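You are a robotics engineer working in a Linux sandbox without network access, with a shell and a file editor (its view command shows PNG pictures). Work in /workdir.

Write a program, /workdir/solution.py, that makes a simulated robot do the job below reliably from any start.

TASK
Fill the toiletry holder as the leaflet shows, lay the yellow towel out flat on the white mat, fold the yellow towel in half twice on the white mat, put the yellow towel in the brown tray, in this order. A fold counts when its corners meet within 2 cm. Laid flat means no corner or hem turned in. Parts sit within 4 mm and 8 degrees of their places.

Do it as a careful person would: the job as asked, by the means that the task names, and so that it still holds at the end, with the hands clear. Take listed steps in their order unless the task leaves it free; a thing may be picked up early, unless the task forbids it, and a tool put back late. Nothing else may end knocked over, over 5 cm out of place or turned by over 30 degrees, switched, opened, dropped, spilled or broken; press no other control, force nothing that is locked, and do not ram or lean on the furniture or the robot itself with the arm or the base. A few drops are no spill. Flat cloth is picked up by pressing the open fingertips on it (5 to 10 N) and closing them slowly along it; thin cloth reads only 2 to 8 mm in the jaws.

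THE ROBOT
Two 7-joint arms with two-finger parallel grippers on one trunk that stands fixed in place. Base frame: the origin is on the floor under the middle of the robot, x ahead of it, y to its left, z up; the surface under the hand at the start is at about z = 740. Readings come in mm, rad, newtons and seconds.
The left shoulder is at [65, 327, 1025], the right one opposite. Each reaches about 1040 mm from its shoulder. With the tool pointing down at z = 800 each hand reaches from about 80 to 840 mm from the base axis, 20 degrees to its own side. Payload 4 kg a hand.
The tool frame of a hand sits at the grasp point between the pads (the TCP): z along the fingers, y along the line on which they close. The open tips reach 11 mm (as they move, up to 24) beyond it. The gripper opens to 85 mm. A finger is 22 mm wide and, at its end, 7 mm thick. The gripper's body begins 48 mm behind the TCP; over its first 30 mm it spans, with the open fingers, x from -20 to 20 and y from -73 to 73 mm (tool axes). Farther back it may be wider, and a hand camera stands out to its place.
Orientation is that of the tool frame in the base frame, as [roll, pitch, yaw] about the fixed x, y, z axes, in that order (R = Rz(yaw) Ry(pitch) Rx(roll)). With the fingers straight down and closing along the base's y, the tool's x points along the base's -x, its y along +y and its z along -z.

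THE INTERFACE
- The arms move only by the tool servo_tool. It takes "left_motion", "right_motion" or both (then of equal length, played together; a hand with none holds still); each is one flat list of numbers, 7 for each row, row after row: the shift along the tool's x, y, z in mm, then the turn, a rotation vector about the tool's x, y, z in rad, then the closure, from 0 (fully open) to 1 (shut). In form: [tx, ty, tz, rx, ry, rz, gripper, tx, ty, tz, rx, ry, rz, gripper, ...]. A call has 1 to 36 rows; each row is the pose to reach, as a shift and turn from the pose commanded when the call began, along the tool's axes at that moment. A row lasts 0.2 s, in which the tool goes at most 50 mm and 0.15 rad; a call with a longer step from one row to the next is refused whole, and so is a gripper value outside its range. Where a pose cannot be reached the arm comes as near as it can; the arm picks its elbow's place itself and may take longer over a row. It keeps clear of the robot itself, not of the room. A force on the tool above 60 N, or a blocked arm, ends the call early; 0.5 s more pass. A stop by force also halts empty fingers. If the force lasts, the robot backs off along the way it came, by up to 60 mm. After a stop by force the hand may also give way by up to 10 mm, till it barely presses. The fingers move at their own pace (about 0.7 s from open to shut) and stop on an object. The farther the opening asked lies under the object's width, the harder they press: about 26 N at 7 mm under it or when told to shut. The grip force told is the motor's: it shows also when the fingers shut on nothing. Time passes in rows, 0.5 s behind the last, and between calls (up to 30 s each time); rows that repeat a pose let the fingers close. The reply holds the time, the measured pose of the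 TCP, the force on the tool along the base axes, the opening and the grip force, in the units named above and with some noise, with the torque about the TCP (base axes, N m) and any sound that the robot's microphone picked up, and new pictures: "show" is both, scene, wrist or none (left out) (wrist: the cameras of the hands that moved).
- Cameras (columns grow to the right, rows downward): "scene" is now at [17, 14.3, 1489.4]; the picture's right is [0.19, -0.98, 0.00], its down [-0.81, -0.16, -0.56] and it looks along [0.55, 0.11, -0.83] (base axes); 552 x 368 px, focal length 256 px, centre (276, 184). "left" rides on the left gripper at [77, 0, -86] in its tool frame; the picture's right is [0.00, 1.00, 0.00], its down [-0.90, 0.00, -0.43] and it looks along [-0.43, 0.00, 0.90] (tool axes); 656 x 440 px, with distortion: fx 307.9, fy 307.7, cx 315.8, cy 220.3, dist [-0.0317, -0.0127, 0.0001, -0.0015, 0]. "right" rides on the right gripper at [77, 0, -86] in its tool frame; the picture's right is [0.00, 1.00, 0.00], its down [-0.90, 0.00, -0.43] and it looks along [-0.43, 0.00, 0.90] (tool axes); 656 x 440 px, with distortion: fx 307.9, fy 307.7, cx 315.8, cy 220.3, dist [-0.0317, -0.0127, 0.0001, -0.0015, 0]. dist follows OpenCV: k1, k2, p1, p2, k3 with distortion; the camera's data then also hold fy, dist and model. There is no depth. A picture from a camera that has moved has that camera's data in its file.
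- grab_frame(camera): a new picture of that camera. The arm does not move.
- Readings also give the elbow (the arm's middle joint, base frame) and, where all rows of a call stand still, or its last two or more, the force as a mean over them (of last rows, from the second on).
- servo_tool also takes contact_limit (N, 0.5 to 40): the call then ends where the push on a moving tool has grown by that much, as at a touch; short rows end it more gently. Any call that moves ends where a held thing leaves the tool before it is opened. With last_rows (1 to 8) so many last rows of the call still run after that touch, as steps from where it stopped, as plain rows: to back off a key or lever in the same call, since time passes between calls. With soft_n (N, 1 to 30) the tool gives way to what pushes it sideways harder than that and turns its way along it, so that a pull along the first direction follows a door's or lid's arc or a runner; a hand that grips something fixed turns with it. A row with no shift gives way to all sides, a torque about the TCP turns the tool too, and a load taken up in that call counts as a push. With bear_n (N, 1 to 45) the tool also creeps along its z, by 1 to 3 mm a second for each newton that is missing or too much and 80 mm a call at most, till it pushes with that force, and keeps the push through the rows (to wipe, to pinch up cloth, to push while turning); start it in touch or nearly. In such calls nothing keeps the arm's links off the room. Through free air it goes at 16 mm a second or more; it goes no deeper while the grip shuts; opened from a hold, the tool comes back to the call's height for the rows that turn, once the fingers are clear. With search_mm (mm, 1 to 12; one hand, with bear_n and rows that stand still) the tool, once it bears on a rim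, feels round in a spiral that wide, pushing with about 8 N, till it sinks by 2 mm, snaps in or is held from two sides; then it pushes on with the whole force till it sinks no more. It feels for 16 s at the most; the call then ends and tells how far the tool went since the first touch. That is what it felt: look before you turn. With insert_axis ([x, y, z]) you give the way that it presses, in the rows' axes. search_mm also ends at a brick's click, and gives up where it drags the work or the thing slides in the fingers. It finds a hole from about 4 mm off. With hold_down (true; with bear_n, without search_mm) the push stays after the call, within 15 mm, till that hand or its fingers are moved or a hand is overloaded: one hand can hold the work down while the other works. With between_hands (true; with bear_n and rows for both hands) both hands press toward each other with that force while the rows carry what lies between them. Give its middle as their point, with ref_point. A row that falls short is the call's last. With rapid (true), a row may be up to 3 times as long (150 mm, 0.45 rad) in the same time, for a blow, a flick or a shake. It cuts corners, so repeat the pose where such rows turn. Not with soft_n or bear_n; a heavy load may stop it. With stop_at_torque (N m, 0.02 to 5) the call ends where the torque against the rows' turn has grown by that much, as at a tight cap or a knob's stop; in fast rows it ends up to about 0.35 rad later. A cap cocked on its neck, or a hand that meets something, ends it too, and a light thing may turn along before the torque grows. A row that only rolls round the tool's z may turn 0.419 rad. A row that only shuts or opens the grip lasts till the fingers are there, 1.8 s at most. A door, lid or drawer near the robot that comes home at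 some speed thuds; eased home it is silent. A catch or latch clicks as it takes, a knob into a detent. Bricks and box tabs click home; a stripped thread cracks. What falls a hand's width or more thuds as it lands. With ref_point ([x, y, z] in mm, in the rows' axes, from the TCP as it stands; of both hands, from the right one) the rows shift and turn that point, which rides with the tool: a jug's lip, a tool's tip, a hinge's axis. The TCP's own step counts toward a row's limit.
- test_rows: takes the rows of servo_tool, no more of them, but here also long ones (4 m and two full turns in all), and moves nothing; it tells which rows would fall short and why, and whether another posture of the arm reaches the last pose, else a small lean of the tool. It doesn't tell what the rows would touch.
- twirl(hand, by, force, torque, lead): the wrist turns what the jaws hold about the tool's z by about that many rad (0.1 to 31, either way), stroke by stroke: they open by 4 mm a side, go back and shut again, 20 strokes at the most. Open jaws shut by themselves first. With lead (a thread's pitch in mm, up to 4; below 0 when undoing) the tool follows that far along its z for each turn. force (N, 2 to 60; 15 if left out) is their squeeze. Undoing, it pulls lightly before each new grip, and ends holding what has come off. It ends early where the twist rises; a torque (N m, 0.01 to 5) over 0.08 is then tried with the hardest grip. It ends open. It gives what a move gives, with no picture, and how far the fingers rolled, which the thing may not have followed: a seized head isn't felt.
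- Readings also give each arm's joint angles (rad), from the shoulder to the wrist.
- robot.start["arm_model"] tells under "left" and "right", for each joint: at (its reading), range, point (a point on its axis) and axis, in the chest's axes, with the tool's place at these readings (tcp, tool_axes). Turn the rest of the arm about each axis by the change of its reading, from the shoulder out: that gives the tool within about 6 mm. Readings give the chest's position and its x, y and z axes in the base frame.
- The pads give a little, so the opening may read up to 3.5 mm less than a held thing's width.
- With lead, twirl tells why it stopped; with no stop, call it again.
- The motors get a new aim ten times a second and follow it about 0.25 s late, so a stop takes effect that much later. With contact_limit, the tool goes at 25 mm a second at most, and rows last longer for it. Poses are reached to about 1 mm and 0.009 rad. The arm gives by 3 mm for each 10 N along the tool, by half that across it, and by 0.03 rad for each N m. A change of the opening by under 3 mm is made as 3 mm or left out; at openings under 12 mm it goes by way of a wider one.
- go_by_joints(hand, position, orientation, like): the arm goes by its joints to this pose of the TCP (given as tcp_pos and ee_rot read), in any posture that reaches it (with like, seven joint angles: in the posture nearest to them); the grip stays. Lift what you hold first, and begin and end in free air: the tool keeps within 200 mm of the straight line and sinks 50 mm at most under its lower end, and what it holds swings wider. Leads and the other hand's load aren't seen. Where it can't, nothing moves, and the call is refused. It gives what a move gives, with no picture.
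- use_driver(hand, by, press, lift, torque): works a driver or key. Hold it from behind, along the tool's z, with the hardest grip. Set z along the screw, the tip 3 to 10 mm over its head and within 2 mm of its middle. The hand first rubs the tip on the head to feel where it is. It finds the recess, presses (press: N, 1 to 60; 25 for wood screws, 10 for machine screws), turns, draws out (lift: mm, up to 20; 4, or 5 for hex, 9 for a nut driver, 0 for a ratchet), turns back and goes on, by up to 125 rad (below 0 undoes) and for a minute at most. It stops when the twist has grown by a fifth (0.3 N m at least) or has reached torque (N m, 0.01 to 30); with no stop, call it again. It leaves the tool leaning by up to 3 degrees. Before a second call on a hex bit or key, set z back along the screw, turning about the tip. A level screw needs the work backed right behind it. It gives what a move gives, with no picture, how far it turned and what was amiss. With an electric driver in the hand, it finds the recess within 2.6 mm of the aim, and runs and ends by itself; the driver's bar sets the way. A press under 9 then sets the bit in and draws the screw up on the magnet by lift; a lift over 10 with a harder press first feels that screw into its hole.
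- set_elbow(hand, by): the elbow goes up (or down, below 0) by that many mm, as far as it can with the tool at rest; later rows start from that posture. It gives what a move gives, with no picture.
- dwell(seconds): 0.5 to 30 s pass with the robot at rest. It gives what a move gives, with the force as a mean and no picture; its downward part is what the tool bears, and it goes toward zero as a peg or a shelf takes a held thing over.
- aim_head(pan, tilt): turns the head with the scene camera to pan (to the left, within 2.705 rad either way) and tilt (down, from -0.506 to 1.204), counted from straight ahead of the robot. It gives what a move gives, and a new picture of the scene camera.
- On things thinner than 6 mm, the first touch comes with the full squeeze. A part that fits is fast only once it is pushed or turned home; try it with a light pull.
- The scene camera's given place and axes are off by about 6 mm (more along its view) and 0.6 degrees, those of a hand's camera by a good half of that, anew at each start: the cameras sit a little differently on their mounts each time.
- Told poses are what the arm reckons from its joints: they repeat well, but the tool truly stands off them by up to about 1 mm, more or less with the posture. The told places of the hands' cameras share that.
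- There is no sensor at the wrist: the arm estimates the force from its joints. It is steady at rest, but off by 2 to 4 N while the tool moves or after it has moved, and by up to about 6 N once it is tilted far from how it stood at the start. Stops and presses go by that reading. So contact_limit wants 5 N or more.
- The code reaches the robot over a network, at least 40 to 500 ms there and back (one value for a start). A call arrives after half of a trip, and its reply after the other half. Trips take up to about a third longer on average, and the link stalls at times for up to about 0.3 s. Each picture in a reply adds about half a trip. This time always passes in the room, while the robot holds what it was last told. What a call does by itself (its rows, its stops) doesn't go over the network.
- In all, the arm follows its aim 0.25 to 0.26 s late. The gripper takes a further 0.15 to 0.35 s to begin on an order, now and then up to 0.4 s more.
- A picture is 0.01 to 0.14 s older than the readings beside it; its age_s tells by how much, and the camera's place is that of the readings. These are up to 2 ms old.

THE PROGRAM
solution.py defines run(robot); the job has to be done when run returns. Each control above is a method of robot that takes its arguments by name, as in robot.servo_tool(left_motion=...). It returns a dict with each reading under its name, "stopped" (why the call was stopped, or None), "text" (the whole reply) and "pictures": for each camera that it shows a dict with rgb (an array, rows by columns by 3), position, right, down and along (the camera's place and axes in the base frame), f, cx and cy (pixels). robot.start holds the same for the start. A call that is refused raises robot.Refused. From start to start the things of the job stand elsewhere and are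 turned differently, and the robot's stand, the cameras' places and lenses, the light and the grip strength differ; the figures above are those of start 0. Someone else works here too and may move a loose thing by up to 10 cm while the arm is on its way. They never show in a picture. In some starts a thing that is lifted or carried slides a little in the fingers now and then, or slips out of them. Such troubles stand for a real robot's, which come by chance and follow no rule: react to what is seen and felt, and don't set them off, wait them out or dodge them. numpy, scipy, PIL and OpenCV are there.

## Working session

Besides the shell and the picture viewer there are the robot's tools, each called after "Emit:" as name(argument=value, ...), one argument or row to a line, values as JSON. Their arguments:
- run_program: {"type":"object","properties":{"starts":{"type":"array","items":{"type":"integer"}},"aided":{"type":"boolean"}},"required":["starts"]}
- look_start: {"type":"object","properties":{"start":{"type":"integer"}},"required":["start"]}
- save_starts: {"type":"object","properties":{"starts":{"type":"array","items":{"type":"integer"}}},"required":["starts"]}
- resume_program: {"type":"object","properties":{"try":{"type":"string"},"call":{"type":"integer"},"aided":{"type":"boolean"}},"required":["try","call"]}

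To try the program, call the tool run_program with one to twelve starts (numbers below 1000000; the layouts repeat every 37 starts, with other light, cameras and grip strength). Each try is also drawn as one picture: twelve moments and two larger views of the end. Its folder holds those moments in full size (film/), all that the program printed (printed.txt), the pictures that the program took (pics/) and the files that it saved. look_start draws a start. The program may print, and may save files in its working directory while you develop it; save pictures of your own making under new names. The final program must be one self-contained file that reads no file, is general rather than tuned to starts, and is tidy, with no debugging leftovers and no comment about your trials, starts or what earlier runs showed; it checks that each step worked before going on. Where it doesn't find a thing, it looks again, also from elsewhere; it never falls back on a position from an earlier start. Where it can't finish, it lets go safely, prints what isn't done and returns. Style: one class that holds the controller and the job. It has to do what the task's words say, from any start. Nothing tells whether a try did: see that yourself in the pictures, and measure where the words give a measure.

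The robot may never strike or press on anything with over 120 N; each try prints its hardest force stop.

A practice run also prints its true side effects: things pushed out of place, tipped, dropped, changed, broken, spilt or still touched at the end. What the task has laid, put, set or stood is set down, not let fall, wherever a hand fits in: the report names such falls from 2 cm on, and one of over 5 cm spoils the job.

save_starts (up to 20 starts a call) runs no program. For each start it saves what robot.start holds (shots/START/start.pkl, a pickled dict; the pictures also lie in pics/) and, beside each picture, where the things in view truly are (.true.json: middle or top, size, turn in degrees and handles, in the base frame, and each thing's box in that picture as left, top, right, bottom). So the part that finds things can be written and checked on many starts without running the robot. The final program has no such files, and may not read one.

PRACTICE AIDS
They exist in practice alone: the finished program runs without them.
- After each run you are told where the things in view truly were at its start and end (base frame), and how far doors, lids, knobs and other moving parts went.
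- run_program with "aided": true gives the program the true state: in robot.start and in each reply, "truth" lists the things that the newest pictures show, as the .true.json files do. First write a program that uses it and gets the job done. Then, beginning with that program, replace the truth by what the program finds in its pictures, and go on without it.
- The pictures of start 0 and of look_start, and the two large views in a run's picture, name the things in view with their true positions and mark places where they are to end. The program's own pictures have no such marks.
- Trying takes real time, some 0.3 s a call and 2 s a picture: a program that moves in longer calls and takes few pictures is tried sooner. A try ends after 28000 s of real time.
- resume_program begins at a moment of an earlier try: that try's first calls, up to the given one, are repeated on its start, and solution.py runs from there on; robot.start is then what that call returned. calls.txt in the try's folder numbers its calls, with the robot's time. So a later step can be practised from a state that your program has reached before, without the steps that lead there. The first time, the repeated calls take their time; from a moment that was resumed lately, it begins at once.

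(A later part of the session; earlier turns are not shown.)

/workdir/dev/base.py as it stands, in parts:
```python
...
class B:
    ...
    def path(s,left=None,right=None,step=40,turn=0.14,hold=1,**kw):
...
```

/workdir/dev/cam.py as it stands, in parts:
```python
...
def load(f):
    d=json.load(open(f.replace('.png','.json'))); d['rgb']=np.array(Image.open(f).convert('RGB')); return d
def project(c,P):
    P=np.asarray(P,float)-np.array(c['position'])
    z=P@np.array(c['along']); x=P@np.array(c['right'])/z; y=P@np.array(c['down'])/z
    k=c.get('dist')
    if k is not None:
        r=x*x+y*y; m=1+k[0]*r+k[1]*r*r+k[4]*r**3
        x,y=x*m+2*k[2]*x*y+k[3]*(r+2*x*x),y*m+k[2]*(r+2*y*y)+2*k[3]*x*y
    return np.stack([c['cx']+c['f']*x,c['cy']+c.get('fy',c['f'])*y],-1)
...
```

View /workdir/dev/a.png

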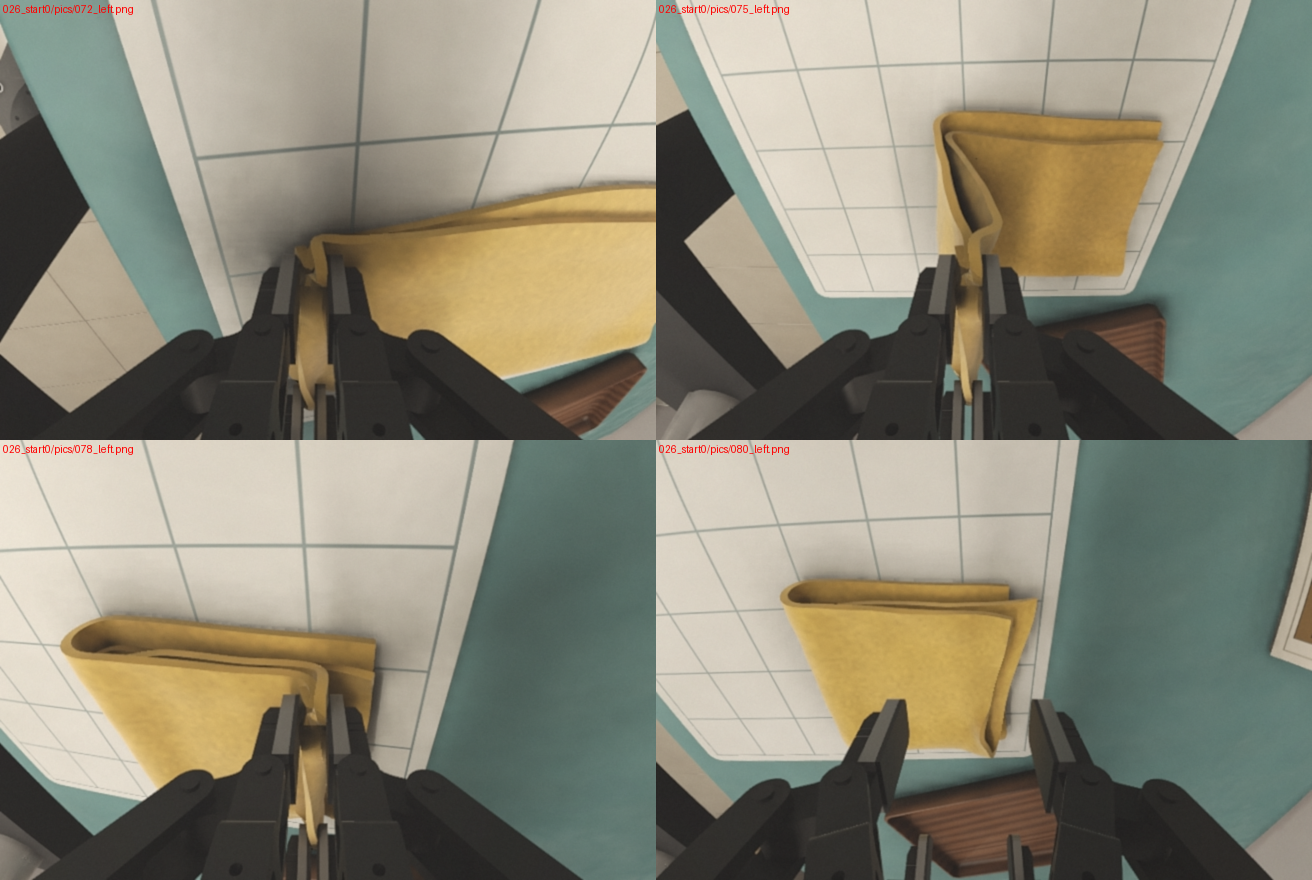

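```bash
cd /workdir; ls; ls dev runs; cat dev/base.py
```

```text
dev
pics
runs
shots
solution.py
start0
dev:
a.png
b.png
base.py
cam.py
e1.py
e2.py
e3.py
e4.py
last.sh
leaf.py
m0.png
m12.png
m24.png
m36.png
mont.py
p.sh
v.py

runs:
002_start1
004_start0
005_start0
006_start0
007_start0
008_start0
009_start0
010_start0
011_start0
012_start0
013_start0
014_start0
015_start0
016_start0
017_start0
018_start0
019_start0
020_start0
021_start0
022_start0
023_start0
024_start0
025_start0
026_start0
import numpy as np, cv2, time, pickle
from scipy.spatial.transform import Rotation as Rot
np.set_printoptions(precision=2,suppress=True,linewidth=160)
def down(yaw=0.0, tilt=(0,0)):
    """tool x (camera side) at azimuth yaw (deg); fingers lean toward the horizontal vector tilt (deg)"""
    R=Rot.from_euler('z',np.radians(yaw)).as_matrix()@np.diag([1.,-1,-1])
    t=np.radians(np.array(tilt,float))
    return Rot.from_rotvec([t[1],-t[0],0]).as_matrix()@R
def tip(w): return 24-57.15*(1-np.sqrt(1-((w/2-5)/57.15)**2))
def clos(w): return float(np.clip(1-w/85.3,0,1))
class B:
    def __init__(s,robot):
        s.r=robot; s.st=dict(robot.start); s.n=0
        s.g={h:(1.0 if s.st[h+'_grip_force']>5 else clos(s.st[h+'_gripper_width'])) for h in('left','right')}
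    def upd(s,rep):
        s.st.update(rep); return rep
    def pose(s,h):
        return np.array(s.st[h+'_tcp_pos'],float),Rot.from_euler('xyz',s.st[h+'_ee_rot']).as_matrix()
    def log(s,tag,hs,rep,t0):
        s.n+=1
        print(s.n,tag,' | '.join(f"{h[0]} p{s.st[h+'_tcp_pos']} q{np.round(s.st[h+'_joint angles'],1).tolist()} F{s.st[h+'_ft_force']} w{s.st[h+'_gripper_width']} gf{s.st[h+'_grip_force']}" for h in hs),rep['stopped'],rep.get('clock'),round(time.time()-t0,1))
        known=('clock','left_','right_','left joints','right joints','chest','head','truth')
        for l in rep['text'].split('\n'):
            if not l.startswith(known): print('    >',l[:300])
    def rows(s,T,**kw):
        """T: hand -> list of (p,R,g), one a row"""
        for h,L in T.items():
            p,R=s.pose(h); rows=[]
            for (q,Q,g) in L:
                rows+=list(R.T@(np.array(q,float)-p))+list(Rot.from_matrix(R.T@Q).as_rotvec())+[g]
            s.g[h]=L[-1][2]
            kw[h+'_motion']=[float(x) for x in rows]
        t0=time.time(); rep=s.upd(s.r.servo_tool(**kw)); s.log('rows',T,rep,t0); return rep
    def path(s,left=None,right=None,step=40,turn=0.14,hold=1,**kw):
        W={h:t for h,t in (('left',left),('right',right)) if t is not None}
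        cur={h:s.pose(h)+(s.g[h],) for h in W}; T={h:[] for h in W}
        for k in range(len(next(iter(W.values())))):
            n=1;D={}
            for h in W:
                t=W[h][k]; p,R,g=cur[h]
                q=np.array(t[0],float); Q=t[1] if len(t)>1 and t[1] is not None else R; G=t[2] if len(t)>2 else g
                w=Rot.from_matrix(R.T@Q).as_rotvec(); D[h]=(q,w,G,Q)
                n=max(n,int(np.ceil(max(np.linalg.norm(q-p)/step,np.linalg.norm(w)/turn))))
            for h in W:
                p,R,g=cur[h]; q,w,G,Q=D[h]
                T[h]+=[(p+(q-p)*i/n,R@Rot.from_rotvec(w*i/n).as_matrix(),g+(G-g)*i/n) for i in range(1,n+1)]
                cur[h]=(q,Q,G)
        for h in W: T[h]+=[T[h][-1]]*hold
        N=len(next(iter(T.values())))
        for i in range(0,N,36):
            rep=s.rows({h:T[h][i:i+36] for h in T},**kw)
            if rep['stopped'] or 'out of reach' in rep['text']: break
        return rep
    def go(s,left=None,right=None,**kw):
        return s.path([left] if left is not None else None,[right] if right is not None else None,**kw)
    def pic(s,c):
        t0=time.time(); rep=s.upd(s.r.grab_frame(camera=c)); s.n+=1; s.truth(); return rep['pictures'][c]
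    def truth(s):
        for t in s.things():
            if t['name']=='yellow towel': print(s.n,'   TOWEL',t['centre'],t['own_corners'],t['lies_open'],t['top_z'])
    def things(s):
        t=s.st.get('truth',[])
        return t['things'] if isinstance(t,dict) else t
    def thing(s,n): return [t for t in s.things() if t['name']==n][0]
    def joints(s,h,p,R,like):
        t0=time.time(); rep=s.upd(s.r.go_by_joints(hand=h,position=[float(x) for x in p],orientation=[float(x) for x in Rot.from_matrix(R).as_euler('xyz')],like=like)); s.log('joints',[h],rep,t0)
    def pinch(s,h,w0,n=10,force=7):
        p,R=s.pose(h)
        return s.rows({h:[(p,R,clos(w0))]*3+[(p,R,clos(w0*(1-i/n))) for i in range(1,n+1)]+[(p,R,1.0)]*2},bear_n=force)
def at(tipxyz,R,g=None,ext=24):
    p=np.array(tipxyz,float)-ext*R[:,2]
    return (p,R) if g is None else (p,R,g)
def unit(v): v=np.array(v,float); return v/np.linalg.norm(v)
def pinch2(b,hs,w0,n=5,force=7,**kw):
    T={}
    ws=np.linspace(w0,13,int((w0-13)/3.6)+1)[1:]
    for h in hs:
        p,R=b.pose(h)
        T[h]=[(p,R,clos(w0))]*3+[(p+[0,0,0.3*((i+1)%2)],R,clos(w)) for i,w in enumerate(ws)]+[(p,R,1.0)]*2
    return b.rows(T,bear_n=force,**kw)
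SH={'left':np.array([60,330,1025.]),'right':np.array([60,-330,1025.])}
def slack(h,tcp,R):
    w=tcp-309.5*R[:,2]-SH[h]; d=np.linalg.norm(w)
    if d>=734 or d<110: return 700-d if d>400 else d-275
    a=np.arccos((d*d+314.4**2-420.8**2)/(2*d*314.4)); e=np.arcsin(w[2]/d)-a
    f=np.r_[unit(w[:2])*np.cos(e),np.sin(e)]
    return min(700-d,d-275,(108-np.degrees(np.arccos(f@R[:,2])))*3)
def fit(h,tipxyz,yaw,tilt=(0,0),g=None):
    rad=unit((np.array(tipxyz)-SH[h])[:2])
    for k in sorted(range(-40,61),key=abs):
        t=at(tipxyz,down(yaw,np.array(tilt)+k*rad),g)
        if slack(h,t[0],t[1])>=0: return t
    raise RuntimeError('reach')
def both(x,z,t,g=None,half=129,yc=150,a=-90,ext=24):
    e=np.array([np.cos(np.radians(a)),np.sin(np.radians(a))])*half
    return dict(left=fit('left',[x-e[0],yc-e[1],z],a,(t,0),g),right=fit('right',[x+e[0],yc+e[1],z],a,(t,0),g))
def seq(b,W,**kw): return b.path(left=[w['left'] for w in W],right=[w['right'] for w in W],**kw)
def corners(b):
    return np.array(b.thing('yellow towel')['own_corners'])[:,:2]
def w2(x,y,z,t,g=None,a=0,half=55,ap=10):
    v=np.array([-np.sin(np.radians(a)),np.cos(np.radians(a))]); u=np.array([v[1],-v[0]]); c=np.array([x,y])
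    return dict(left=at([*(c+half*v),z],down(a+90,-ap*v+t*u),g),right=at([*(c-half*v),z],down(a-90,ap*v+t*u),g))
def rel(b):
    T=b.thing('yellow towel'); C=np.array(T['own_corners'])[:,:2]
    print('   spread',np.round([np.linalg.norm(C[i]-C[j]) for i in range(4) for j in range(i)]))
```

```bash
cd /workdir; cat dev/cam.py dev/e2.py dev/e3.py dev/e4.py dev/last.sh dev/p.sh dev/v.py
```

```text
import numpy as np, cv2, json
from PIL import Image
def load(f):
    d=json.load(open(f.replace('.png','.json'))); d['rgb']=np.array(Image.open(f).convert('RGB')); return d
def project(c,P):
    P=np.asarray(P,float)-np.array(c['position'])
    z=P@np.array(c['along']); x=P@np.array(c['right'])/z; y=P@np.array(c['down'])/z
    k=c.get('dist')
    if k is not None:
        r=x*x+y*y; m=1+k[0]*r+k[1]*r*r+k[4]*r**3
        x,y=x*m+2*k[2]*x*y+k[3]*(r+2*x*x),y*m+k[2]*(r+2*y*y)+2*k[3]*x*y
    return np.stack([c['cx']+c['f']*x,c['cy']+c.get('fy',c['f'])*y],-1)
def ortho(c,x0,x1,y0,y1,z,s=1.0):
    X,Y=np.meshgrid(np.arange(x1,x0,-s),np.arange(y1,y0,-s),indexing='ij')
    uv=project(c,np.stack([X,Y,np.full_like(X,z)],-1)).astype(np.float32)
    return cv2.remap(c['rgb'],uv[...,0],uv[...,1],cv2.INTER_CUBIC)
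def grid(im,x1,y1,s,step=20):
    im=im.copy()
    for x in range(int(x1)//step*step,int(x1-im.shape[0]*s),-step):
        r=int((x1-x)/s); cv2.line(im,(0,r),(8,r),(255,0,0),1); cv2.putText(im,str(x),(10,r+4),0,0.35,(255,0,0))
    for y in range(int(y1)//step*step,int(y1-im.shape[1]*s),-step):
        c=int((y1-y)/s); cv2.line(im,(c,0),(c,8),(255,0,0),1); cv2.putText(im,str(y),(c-10,20),0,0.35,(255,0,0))
    return im
def perp(v): return np.array([-v[1],v[0]])
def az(v): return np.degrees(np.arctan2(v[1],v[0]))
def zig(b,H,d,W,tgt,low,zt,lean,yaw,ins=26,peak=5):
    """H: hand->held corner xy + side inset vector; d: unit from held hem inward; tgt: hem centre goal; low(): hand->lower corner"""
    a=az(d)
    def pose(h,p,z,g=None,t=0,dd=None):
        dd=d if dd is None else dd
        return fit(h,[*p,z],az(dd)+yaw[h],lean[h]+t*dd,g)
    P={h:c+s+ins*d for h,(c,s) in H.items()}
    b.path(**{h:[pose(h,P[h],810,clos(W)),pose(h,P[h],zt-1)] for h in H},hold=0)
    C=corners(b)
    pinch2(b,['left','right'],W,n=int(W/4.5),force=9)
    b.pic('scene'); print('## gather',((corners(b)-C)@d).round())
    M=(P['left']+P['right'])/2; off={h:P[h]-M for h in H}
    def go(L,c,**kw): return b.path(**{h:[pose(h,c[h]+s*d,z,*r) for s,z,*r in L] for h in H},**kw)
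    Lc=290-ins-W*0.3
    c={h:tgt+off[h] for h in H}
    go([(40,850),(60,950),(20,760+Lc),(-35,760+Lc)],c,step=30,hold=3)
    b.pic('scene')
    go([(-10,725+Lc),(35,700+Lc),(110,745+Lc-115)],c,step=20,hold=1)
    b.pic('scene'); b.pic('right')
    c={h:low(h)+H[h][1] for h in H}
    top=Lc-145
    zz=zt+(zt-742)
    go([(145+peak,zz+top+2),(105,zz+top-35),(ins+25,zz+25),(ins+W/2-14,zz+12),(ins+W/2-3,zz)],c,step=15,hold=0)
    b.pic('scene')
    n=8
    b.rows({h:[pose(h,c[h]+(ins+W/2-3)*d,zz,1.0)]*2+[pose(h,c[h]+(ins+W/2-3-(W+4)/2*i/n)*d,zz,clos(8+(W-2)*i/n)) for i in range(n+1)] for h in H},bear_n=5)
    b.pic('scene')
    go([(ins-5,790),(ins,900)],c,hold=0)
    b.pic('right'); rel(b)
def zig1(b):
    b.pic('scene'); C=corners(b)
    u=unit(C[2]-C[1]); d=perp(u); X=np.array([15.,0])
    b.go(left=([420,100,860],down(0,X)),right=([660,20,860],down(0,X)))
    zig(b,dict(left=(C[1],18*u),right=(C[2],-9*u)),d,40,np.array([530,0.]),lambda h:corners(b)[0 if h=='left' else 3],746,dict(left=X,right=X),dict(left=-90,right=-90))
def zig2(b,W=60,ins=38):
    b.pic('scene'); C=corners(b)
    d=unit(C[2]+C[3]-C[0]-C[1]); v=perp(d); N=(C[0]+C[1])/2
    b.go(left=([440,200,900],down(90)),right=([440,-50,900],down(-90)))
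    zig(b,dict(left=(N+143*v,-14*v),right=(N,14*v)),d,W,np.array([420,50.]),lambda h:(corners(b)[2]+corners(b)[3])/2+(143*v if h=='left' else 0),749,dict(left=-12*v,right=12*v),dict(left=90,right=-90),ins=ins,peak=8)
def gather(b,hs,w0,w1,force):
    T={}
    ws=np.linspace(w0,max(w1,13),int((w0-max(w1,13))/3.6)+1)[1:]
    for h in hs:
        p,R=b.pose(h)
        T[h]=[(p,R,clos(w0))]*3+[(p+[0,0,0.3*((i+1)%2)],R,clos(w)) for i,w in enumerate(ws)]+[(p+[0,0,0.3*(i%2)],R,clos(w1)) for i in range(3)]
    return b.rows(T,bear_n=force)
def fold2(b,W,w1,off,drag,lean,half=52,ov=73,ap=13,force=10):
    b.pic('scene')
    C=corners(b)
    N=(C[0]+C[1])/2; F=(C[2]+C[3])/2; u=unit(F-N); a=np.degrees(np.arctan2(u[1],u[0])); v=np.array([-u[1],u[0]])
    M=(N+F)/2-ov*v+off*u
    seq(b,[w2(*M,830,0,clos(W),a,half,ap),w2(*M,744,0,clos(W),a,half,ap)],hold=1)
    gather(b,['left','right'],W,w1,force)
    b.pic('scene'); g=(corners(b)-C)@u
    print('## A,D',g[0].round(),-g[3].round(),'B,C',g[1].round(),-g[2].round())
    x0=490; y=M[1]
    w=lambda x,z,t,g=None:w2(x,y,z,t,g,0,half,ap)
    seq(b,[w(M[0],890,0)],step=30,hold=2)
    b.pic('scene')
    seq(b,[w(x0+125+drag,880,lean)],step=30,hold=2)
    b.pic('scene')
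    seq(b,[w(x0+115+drag,850,lean),w(x0+90,830,lean),w(x0+60,805,lean*.6+12),w(x0+25,775,35),w(x0,760,30)],step=20,hold=0)
    seq(b,[w(x0,760,30,clos(40))]*2+[w(x0-30,770,25,clos(40)),w(x0-30,810,15,clos(50)),w(x0-10,880,0,clos(50))],hold=0)
    b.go(left=([500,400,1000],down(90)),right=([560,M[1]+60,900],down(-90)))
    b.pic('right'); rel(b)
def perp(v): return np.array([-v[1],v[0]])
def az(v): return np.degrees(np.arctan2(v[1],v[0]))
def valley(b,W,out,lean,w1=0):
    b.pic('scene'); C=corners(b)
    d=unit(C[2]+C[3]-C[0]-C[1]); v=perp(d); a=az(d); N=(C[0]+C[1])/2-72*v
    w=lambda s,z,t,g=None:w2(*(N+s*d),z,t,g,a,54,12)
    s0=W/2-out
    seq(b,[w(s0,800,lean,clos(W)),w(s0,748,lean)],hold=1)
    gather(b,['left','right'],W,w1,7)
    b.pic('scene'); b.pic('left')
    seq(b,[w(s0+5,775,lean),w(80,820,5),w(150,868,0)],step=20,hold=1)
    b.pic('scene'); b.pic('left')
    D=corners(b); L=((D[2]+D[3])/2-N)@d
    seq(b,[w(220,825,0),w(L-35,780,-5),w(L-25,765,-10)],step=20,hold=1)
    b.pic('scene'); b.pic('left')
    seq(b,[w(L-25,765,-10,clos(50))]*3+[w(L-25,800,-10),w(L-25,840,0)],hold=1)
    b.pic('left'); rel(b)
#!/bin/bash
# last.sh [cols] [scale] [skip]
R=$(ls -d runs/*/ | tail -1); echo $R
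python3 dev/v.py dev/a.png ${1:-3} ${2:-0.8} 0 $(ls ${R}pics/*.png | tail -n +$((${3:-3}+1)))
#!/bin/bash
R=$(ls -d runs/*/ | tail -1); sed -E 's/ q\[[^]]*\]//g; s/\.0([],])/\1/g' ${R}printed.txt | cut -c1-${1:-190}
import sys,numpy as np
from PIL import Image,ImageDraw
# usage: v.py out cols scale rot files...
out,cols,sc,rot=sys.argv[1],int(sys.argv[2]),float(sys.argv[3]),int(sys.argv[4])
ims=[]
for f in sys.argv[5:]:
    i=Image.open(f).convert('RGB')
    if rot and 'scene' not in f: i=i.rotate(rot)
    i=i.resize((int(i.width*sc),int(i.height*sc)),Image.BICUBIC); ImageDraw.Draw(i).text((3,3),'/'.join(f.split('/')[-3:]),fill=(255,0,0)); ims.append(i)
w=max(i.width for i in ims);h=max(i.height for i in ims)
M=Image.new('RGB',(w*cols,h*((len(ims)+cols-1)//cols)))
for k,i in enumerate(ims): M.paste(i,((k%cols)*w,(k//cols)*h))
M.save(out)
```

View /workdir/start0/pics/000_scene.png

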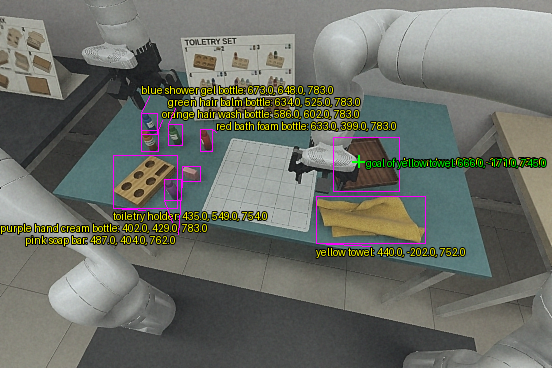

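View /workdir/runs/004_start0/pics/009_left.png

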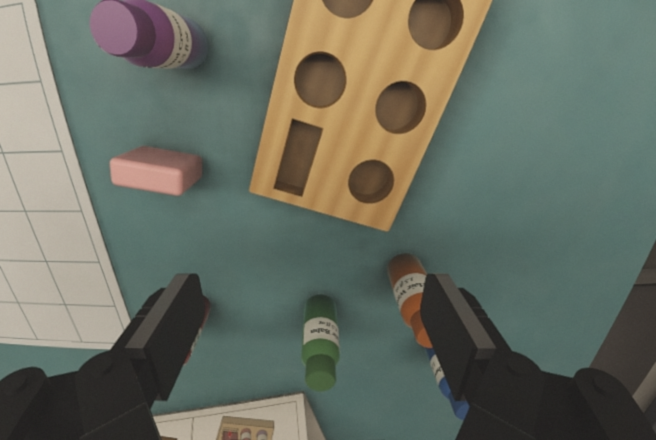

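```bash
cd /workdir; cat shots/0/pics/000_scene.true.json | python3 -c "
import json,sys
d=json.load(sys.stdin)
for t in (d['things'] if isinstance(d,dict) else d): print(t)
if isinstance(d,dict): print({k:v for k,v in d.items() if k!='things'})
"; ls runs/004_start0 runs/004_start0/pics; cat runs/004_start0/pics/009_left.json
```

```text
{'name': 'toiletry holder', 'centre': [435.0, 549.0, 754.0], 'size': [176.0, 112.0, 28.0], 'yaw': -17.0, 'tilt': 0, 'foot_top_z': [740.0, 768.0], 'box': [113, 155, 177, 208]}
{'name': 'orange hair wash bottle', 'centre': [586.0, 602.0, 783.0], 'size': [32.0, 32.0, 86.0], 'yaw': -42.0, 'tilt': 0, 'foot_top_z': [740.0, 826.0], 'box': [141, 130, 158, 151]}
{'name': 'green hair balm bottle', 'centre': [634.0, 525.0, 783.0], 'size': [32.0, 32.0, 86.0], 'yaw': -119.0, 'tilt': 0, 'foot_top_z': [740.0, 826.0], 'box': [168, 124, 182, 145]}
{'name': 'blue shower gel bottle', 'centre': [673.0, 648.0, 783.0], 'size': [32.0, 32.0, 86.0], 'yaw': 15.0, 'tilt': 0, 'foot_top_z': [740.0, 826.0], 'box': [141, 113, 157, 134]}
{'name': 'purple hand cream bottle', 'centre': [402.0, 429.0, 783.0], 'size': [32.0, 32.0, 86.0], 'yaw': 156.0, 'tilt': 0, 'foot_top_z': [740.0, 826.0], 'box': [164, 179, 181, 200]}
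{'name': 'red bath foam bottle', 'centre': [633.0, 399.0, 783.0], 'size': [32.0, 32.0, 86.0], 'yaw': 165.0, 'tilt': 0, 'foot_top_z': [740.0, 826.0], 'box': [200, 129, 212, 151]}
{'name': 'pink soap bar', 'centre': [487.0, 404.0, 762.0], 'size': [50.0, 20.0, 45.0], 'yaw': -100.0, 'tilt': 0, 'foot_top_z': [740.0, 785.0], 'box': [182, 166, 200, 181]}
{'name': 'yellow towel', 'centre': [440.0, -202.0, 752.0], 'corners': [[477.0, -39.0, 756.0], [359.0, -99.0, 743.0], [391.0, -356.0, 747.0], [539.0, -295.0, 754.0]], 'top_z': 773.0, 'own_corners': [[359.0, -99.0, 743.0], [433.0, -375.0, 745.0], [514.0, -292.0, 743.0], [450.0, -35.0, 761.0]], 'lies_open': 0.46, 'box': [316, 196, 425, 243]}
{'name': 'white mat', 'top': [530.0, 150.0, 742.0], 'size': [350.0, 340.0], 'yaw': -90.0}
{'name': 'brown tray', 'top': [666.0, -171.0, 745.0], 'size': [203.0, 203.0], 'yaw': -71.0}
{'name': 'brown tray', 'centre': [666.0, -171.0, 752.0], 'size': [215.0, 215.0, 24.0], 'yaw': -71.0, 'tilt': 0, 'foot_top_z': [740.0, 764.0], 'box': [333, 137, 399, 191]}
{'time_s': 0.0}
runs/004_start0:
calls.txt
film
film.png
pics
printed.txt
solution.py

runs/004_start0/pics:
000_left.json
000_left.png
000_right.json
000_right.png
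000_scene.json
000_scene.png
002_left.json
002_left.png
003_right.json
003_right.png
006_left.json
006_left.png
007_right.json
007_right.png
009_left.json
009_left.png
010_right.json
010_right.png
013_left.json
013_left.png
014_scene.json
014_scene.png
{"position": [422.1, 519.4, 984.8], "right": [0.0017, 1.0, -0.0065], "down": [0.9021, 0.0013, 0.4316], "along": [0.4316, -0.0066, -0.9021], "f": 307.9, "cx": 315.8, "cy": 220.3, "fy": 307.7, "dist": [-0.0317, -0.0127, 0.0001, -0.0015, 0], "model": "radial", "age_s": 0.12}
```

```bash
cd /workdir; cat > dev/hg.py <<'E'
import sys; sys.path.insert(0,'dev')
from cam import *
ims=[]
for f in ['runs/004_start0/pics/006_left.png','runs/004_start0/pics/009_left.png','runs/004_start0/pics/013_left.png']:
    c=load(f); print(c['position'])
    a=np.radians(-17); u=np.array([np.cos(a),np.sin(a),0]); v=np.array([-u[1],u[0],0])
    s=0.25
    V,U=np.meshgrid(np.arange(70,-70,-s),np.arange(-100,100,s),indexing='ij')
    P=np.array([435,549,768.])+U[...,None]*u+V[...,None]*v
    uv=project(c,P).astype(np.float32)
    im=cv2.remap(c['rgb'],uv[...,0],uv[...,1],cv2.INTER_CUBIC)
    for x in range(-100,100,10): cv2.line(im,(int((x+100)/s),0),(int((x+100)/s),10),(255,0,0)); cv2.putText(im,str(x),(int((x+100)/s)-8,22),0,.35,(255,0,0))
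    for y in range(-60,70,10): cv2.line(im,(0,int((70-y)/s)),(10,int((70-y)/s)),(255,0,0)); cv2.putText(im,str(y),(12,int((70-y)/s)+4),0,.35,(255,0,0))
    ims.append(im)
Image.fromarray(np.vstack(ims[1:])).save('dev/a.png')
E
python3 dev/hg.py; cat runs/004_start0/printed.txt | cut -c1-200 | head -30
```

```text
[545.1, 300.4, 939.8]
[422.1, 519.4, 984.8]
[397.1, 539.3, 960.8]
go {'left': ([560, 330, 1000], [559.9, 329.8, 999.7], [2.011, -0.728, 1.497, 2.354, 1.958, 0.876, 1.41], [1.7, -0.3, 3.8], 85.3), 'right': ([460, -300, 1100], [460.4, -299.8, 1099.5], [-0.007, 0.553, 
clock: 2.9
left_tcp_pos: [559.9, 329.8, 999.7]
left_ee_rot: [-3.136, 0.899, -3.14]
left_ft_force: [1.7, -0.3, 3.8]
left_torque: [0.06, 0.35, -0.12]
left_gripper_width: 85.3
left_grip_force: 0.1
left_joint angles: [2.011, -0.728, 1.497, 2.354, 1.958, 0.876, 1.41]
left_elbow: [186.9, 573.8, 1343.1]
right_tcp_pos: [460.4, -299.8, 1099.5]
right_ee_rot: [3.14, -0.443, 3.142]
right_ft_force: [-0.8, 0.3, -1.2]
right_torque: [-0.18, -0.21, 0.06]
right_gripper_width: 85.3
right_grip_force: 0.0
right_joint angles: [-0.007, 0.553, -0.117, 1.035, 0.014, 1.997, 3.037]
right_elbow: [280.9, -337.0, 1383.1]
left joints allow a turn about the tool's z of: [2.793, -4.887]
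right joints allow a turn about the tool's z of: [6.283, -0.349]
chest position: [0.3, 0.1, 1024.8]
chest axes: [[1.0, -0.0001, -0.0001], [0.0001, 1.0, 0.0], [0.0001, 0.0, 1.0]]
head pan, tilt: [0.194, 0.976]
dict_keys(['stopped', 'text', 'clock', 'left_tcp_pos', 'left_ee_rot', 'left_ft_force', 'left_torque', 'left_gripper_width', 'left_grip_force', 'left_joint angles', 'left_elbow', 'right_tcp_pos', 'righ
go {'left': ([660, 300, 930], [660.9, 300.7, 930.3], [2.384, -0.908, 1.819, 2.012, 1.88, 0.892, 1.62], [2.0, 0.6, 1.0], 85.3), 'right': ([400, -200, 930], [400.0, -200.5, 929.5], [0.162, 0.574, -0.162
go {'left': ([500, 520, 900], [499.1, 519.0, 899.3], [1.984, -1.042, 1.672, 1.648, 1.04, 1.44, 2.716], [0.7, -0.6, 0.6], 85.3), 'right': ([430, -200, 850], [430.3, -199.9, 850.8], [0.244, 0.473, -0.12
go {'left': ([430, 540, 850], [430.1, 540.2, 850.7], [2.131, -1.162, 1.869, 1.477, 0.976, 1.756, 2.789], [-1.1, -0.4, -0.3], 85.3)} None 11.6 2.2
clock: 13.3
left_tcp_pos: [429.9, 540.3, 850.8]
left_ee_rot: [3.135, -0.443, -3.134]
```

View /workdir/dev/a.png

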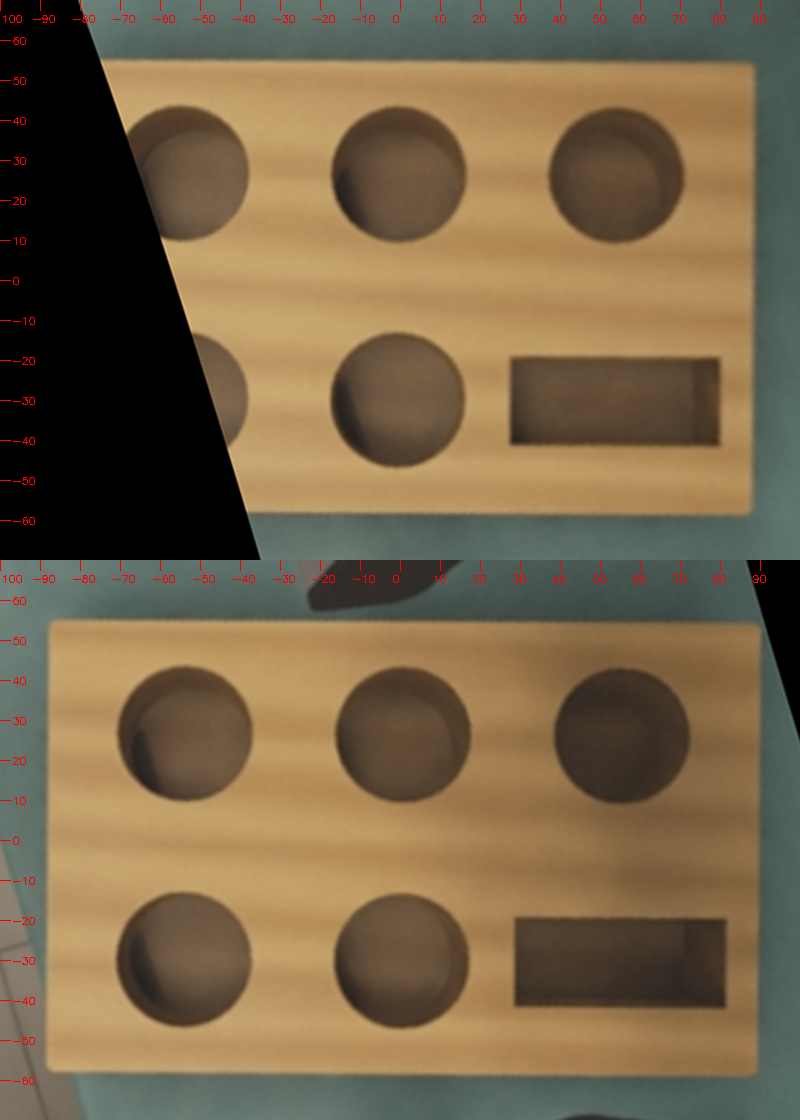

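```bash
cd /workdir; python3 dev/v.py dev/a.png 2 1.2 0 runs/004_start0/pics/002_left.png runs/004_start0/pics/006_left.png runs/004_start0/pics/013_left.png runs/004_start0/pics/000_left.png
```

```text
(no output)
```

View /workdir/dev/a.png

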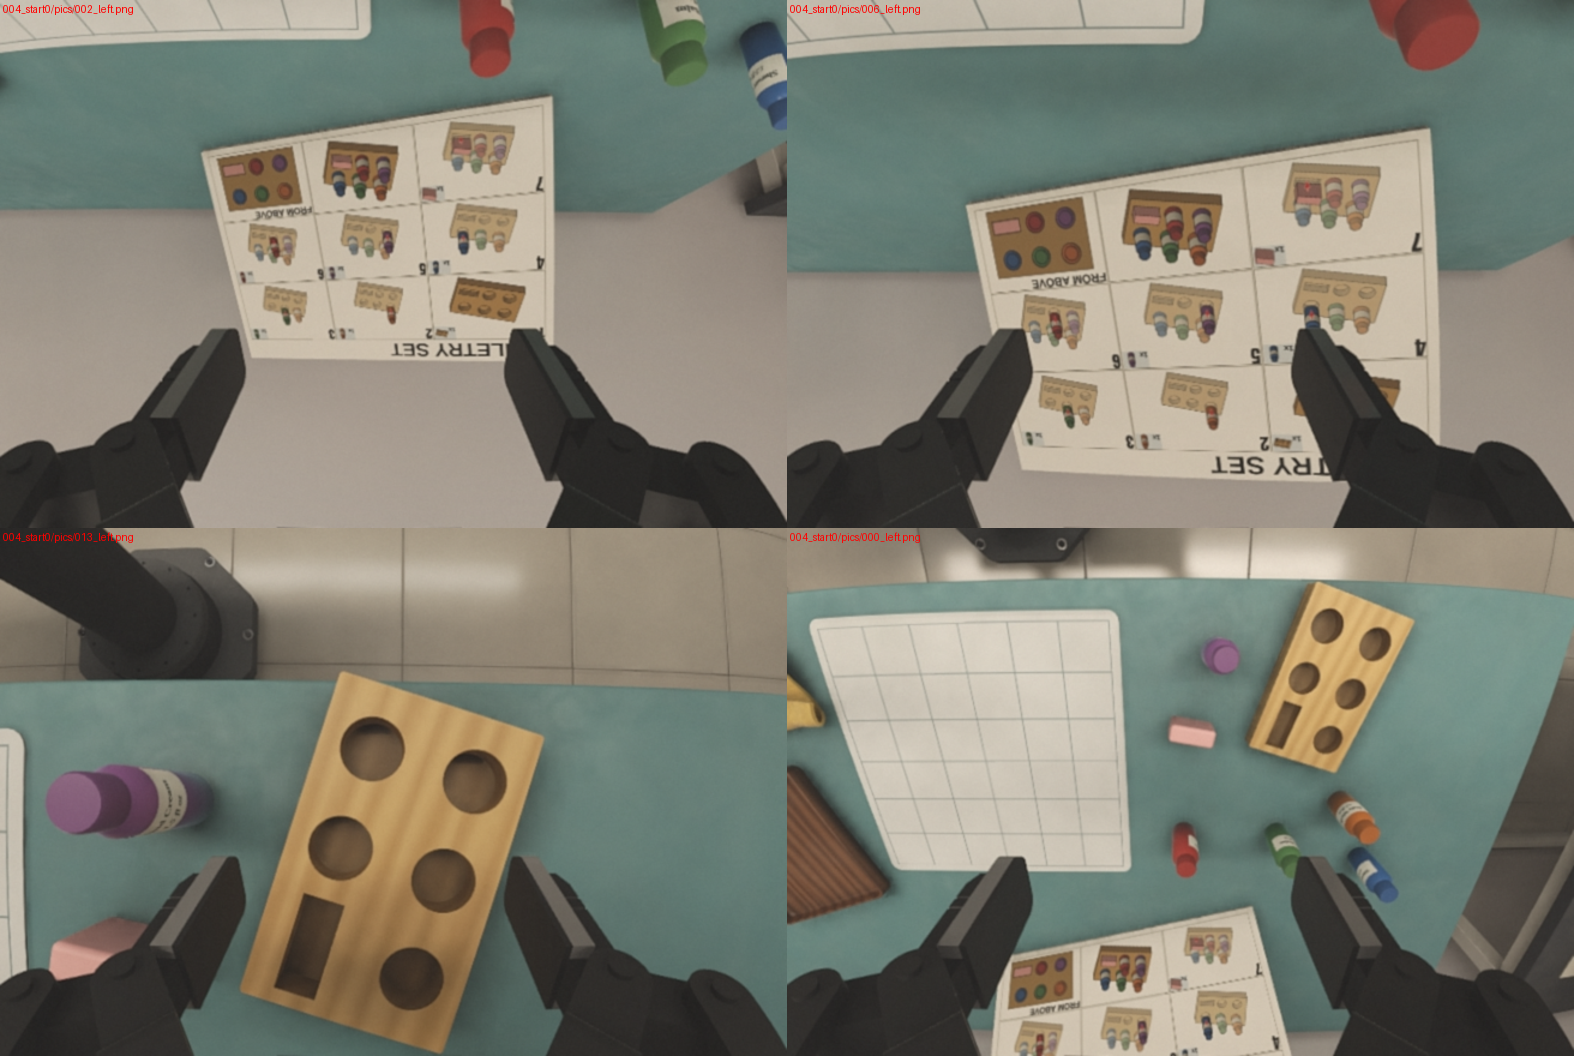

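```bash
cd /workdir; python3 -c "
from PIL import Image
i=Image.open('runs/004_start0/pics/006_left.png').rotate(180)
i=i.crop((100,60,520,350)).resize((1680,1160),Image.LANCZOS); i.save('dev/a.png')"
```

```text
(no output)
```

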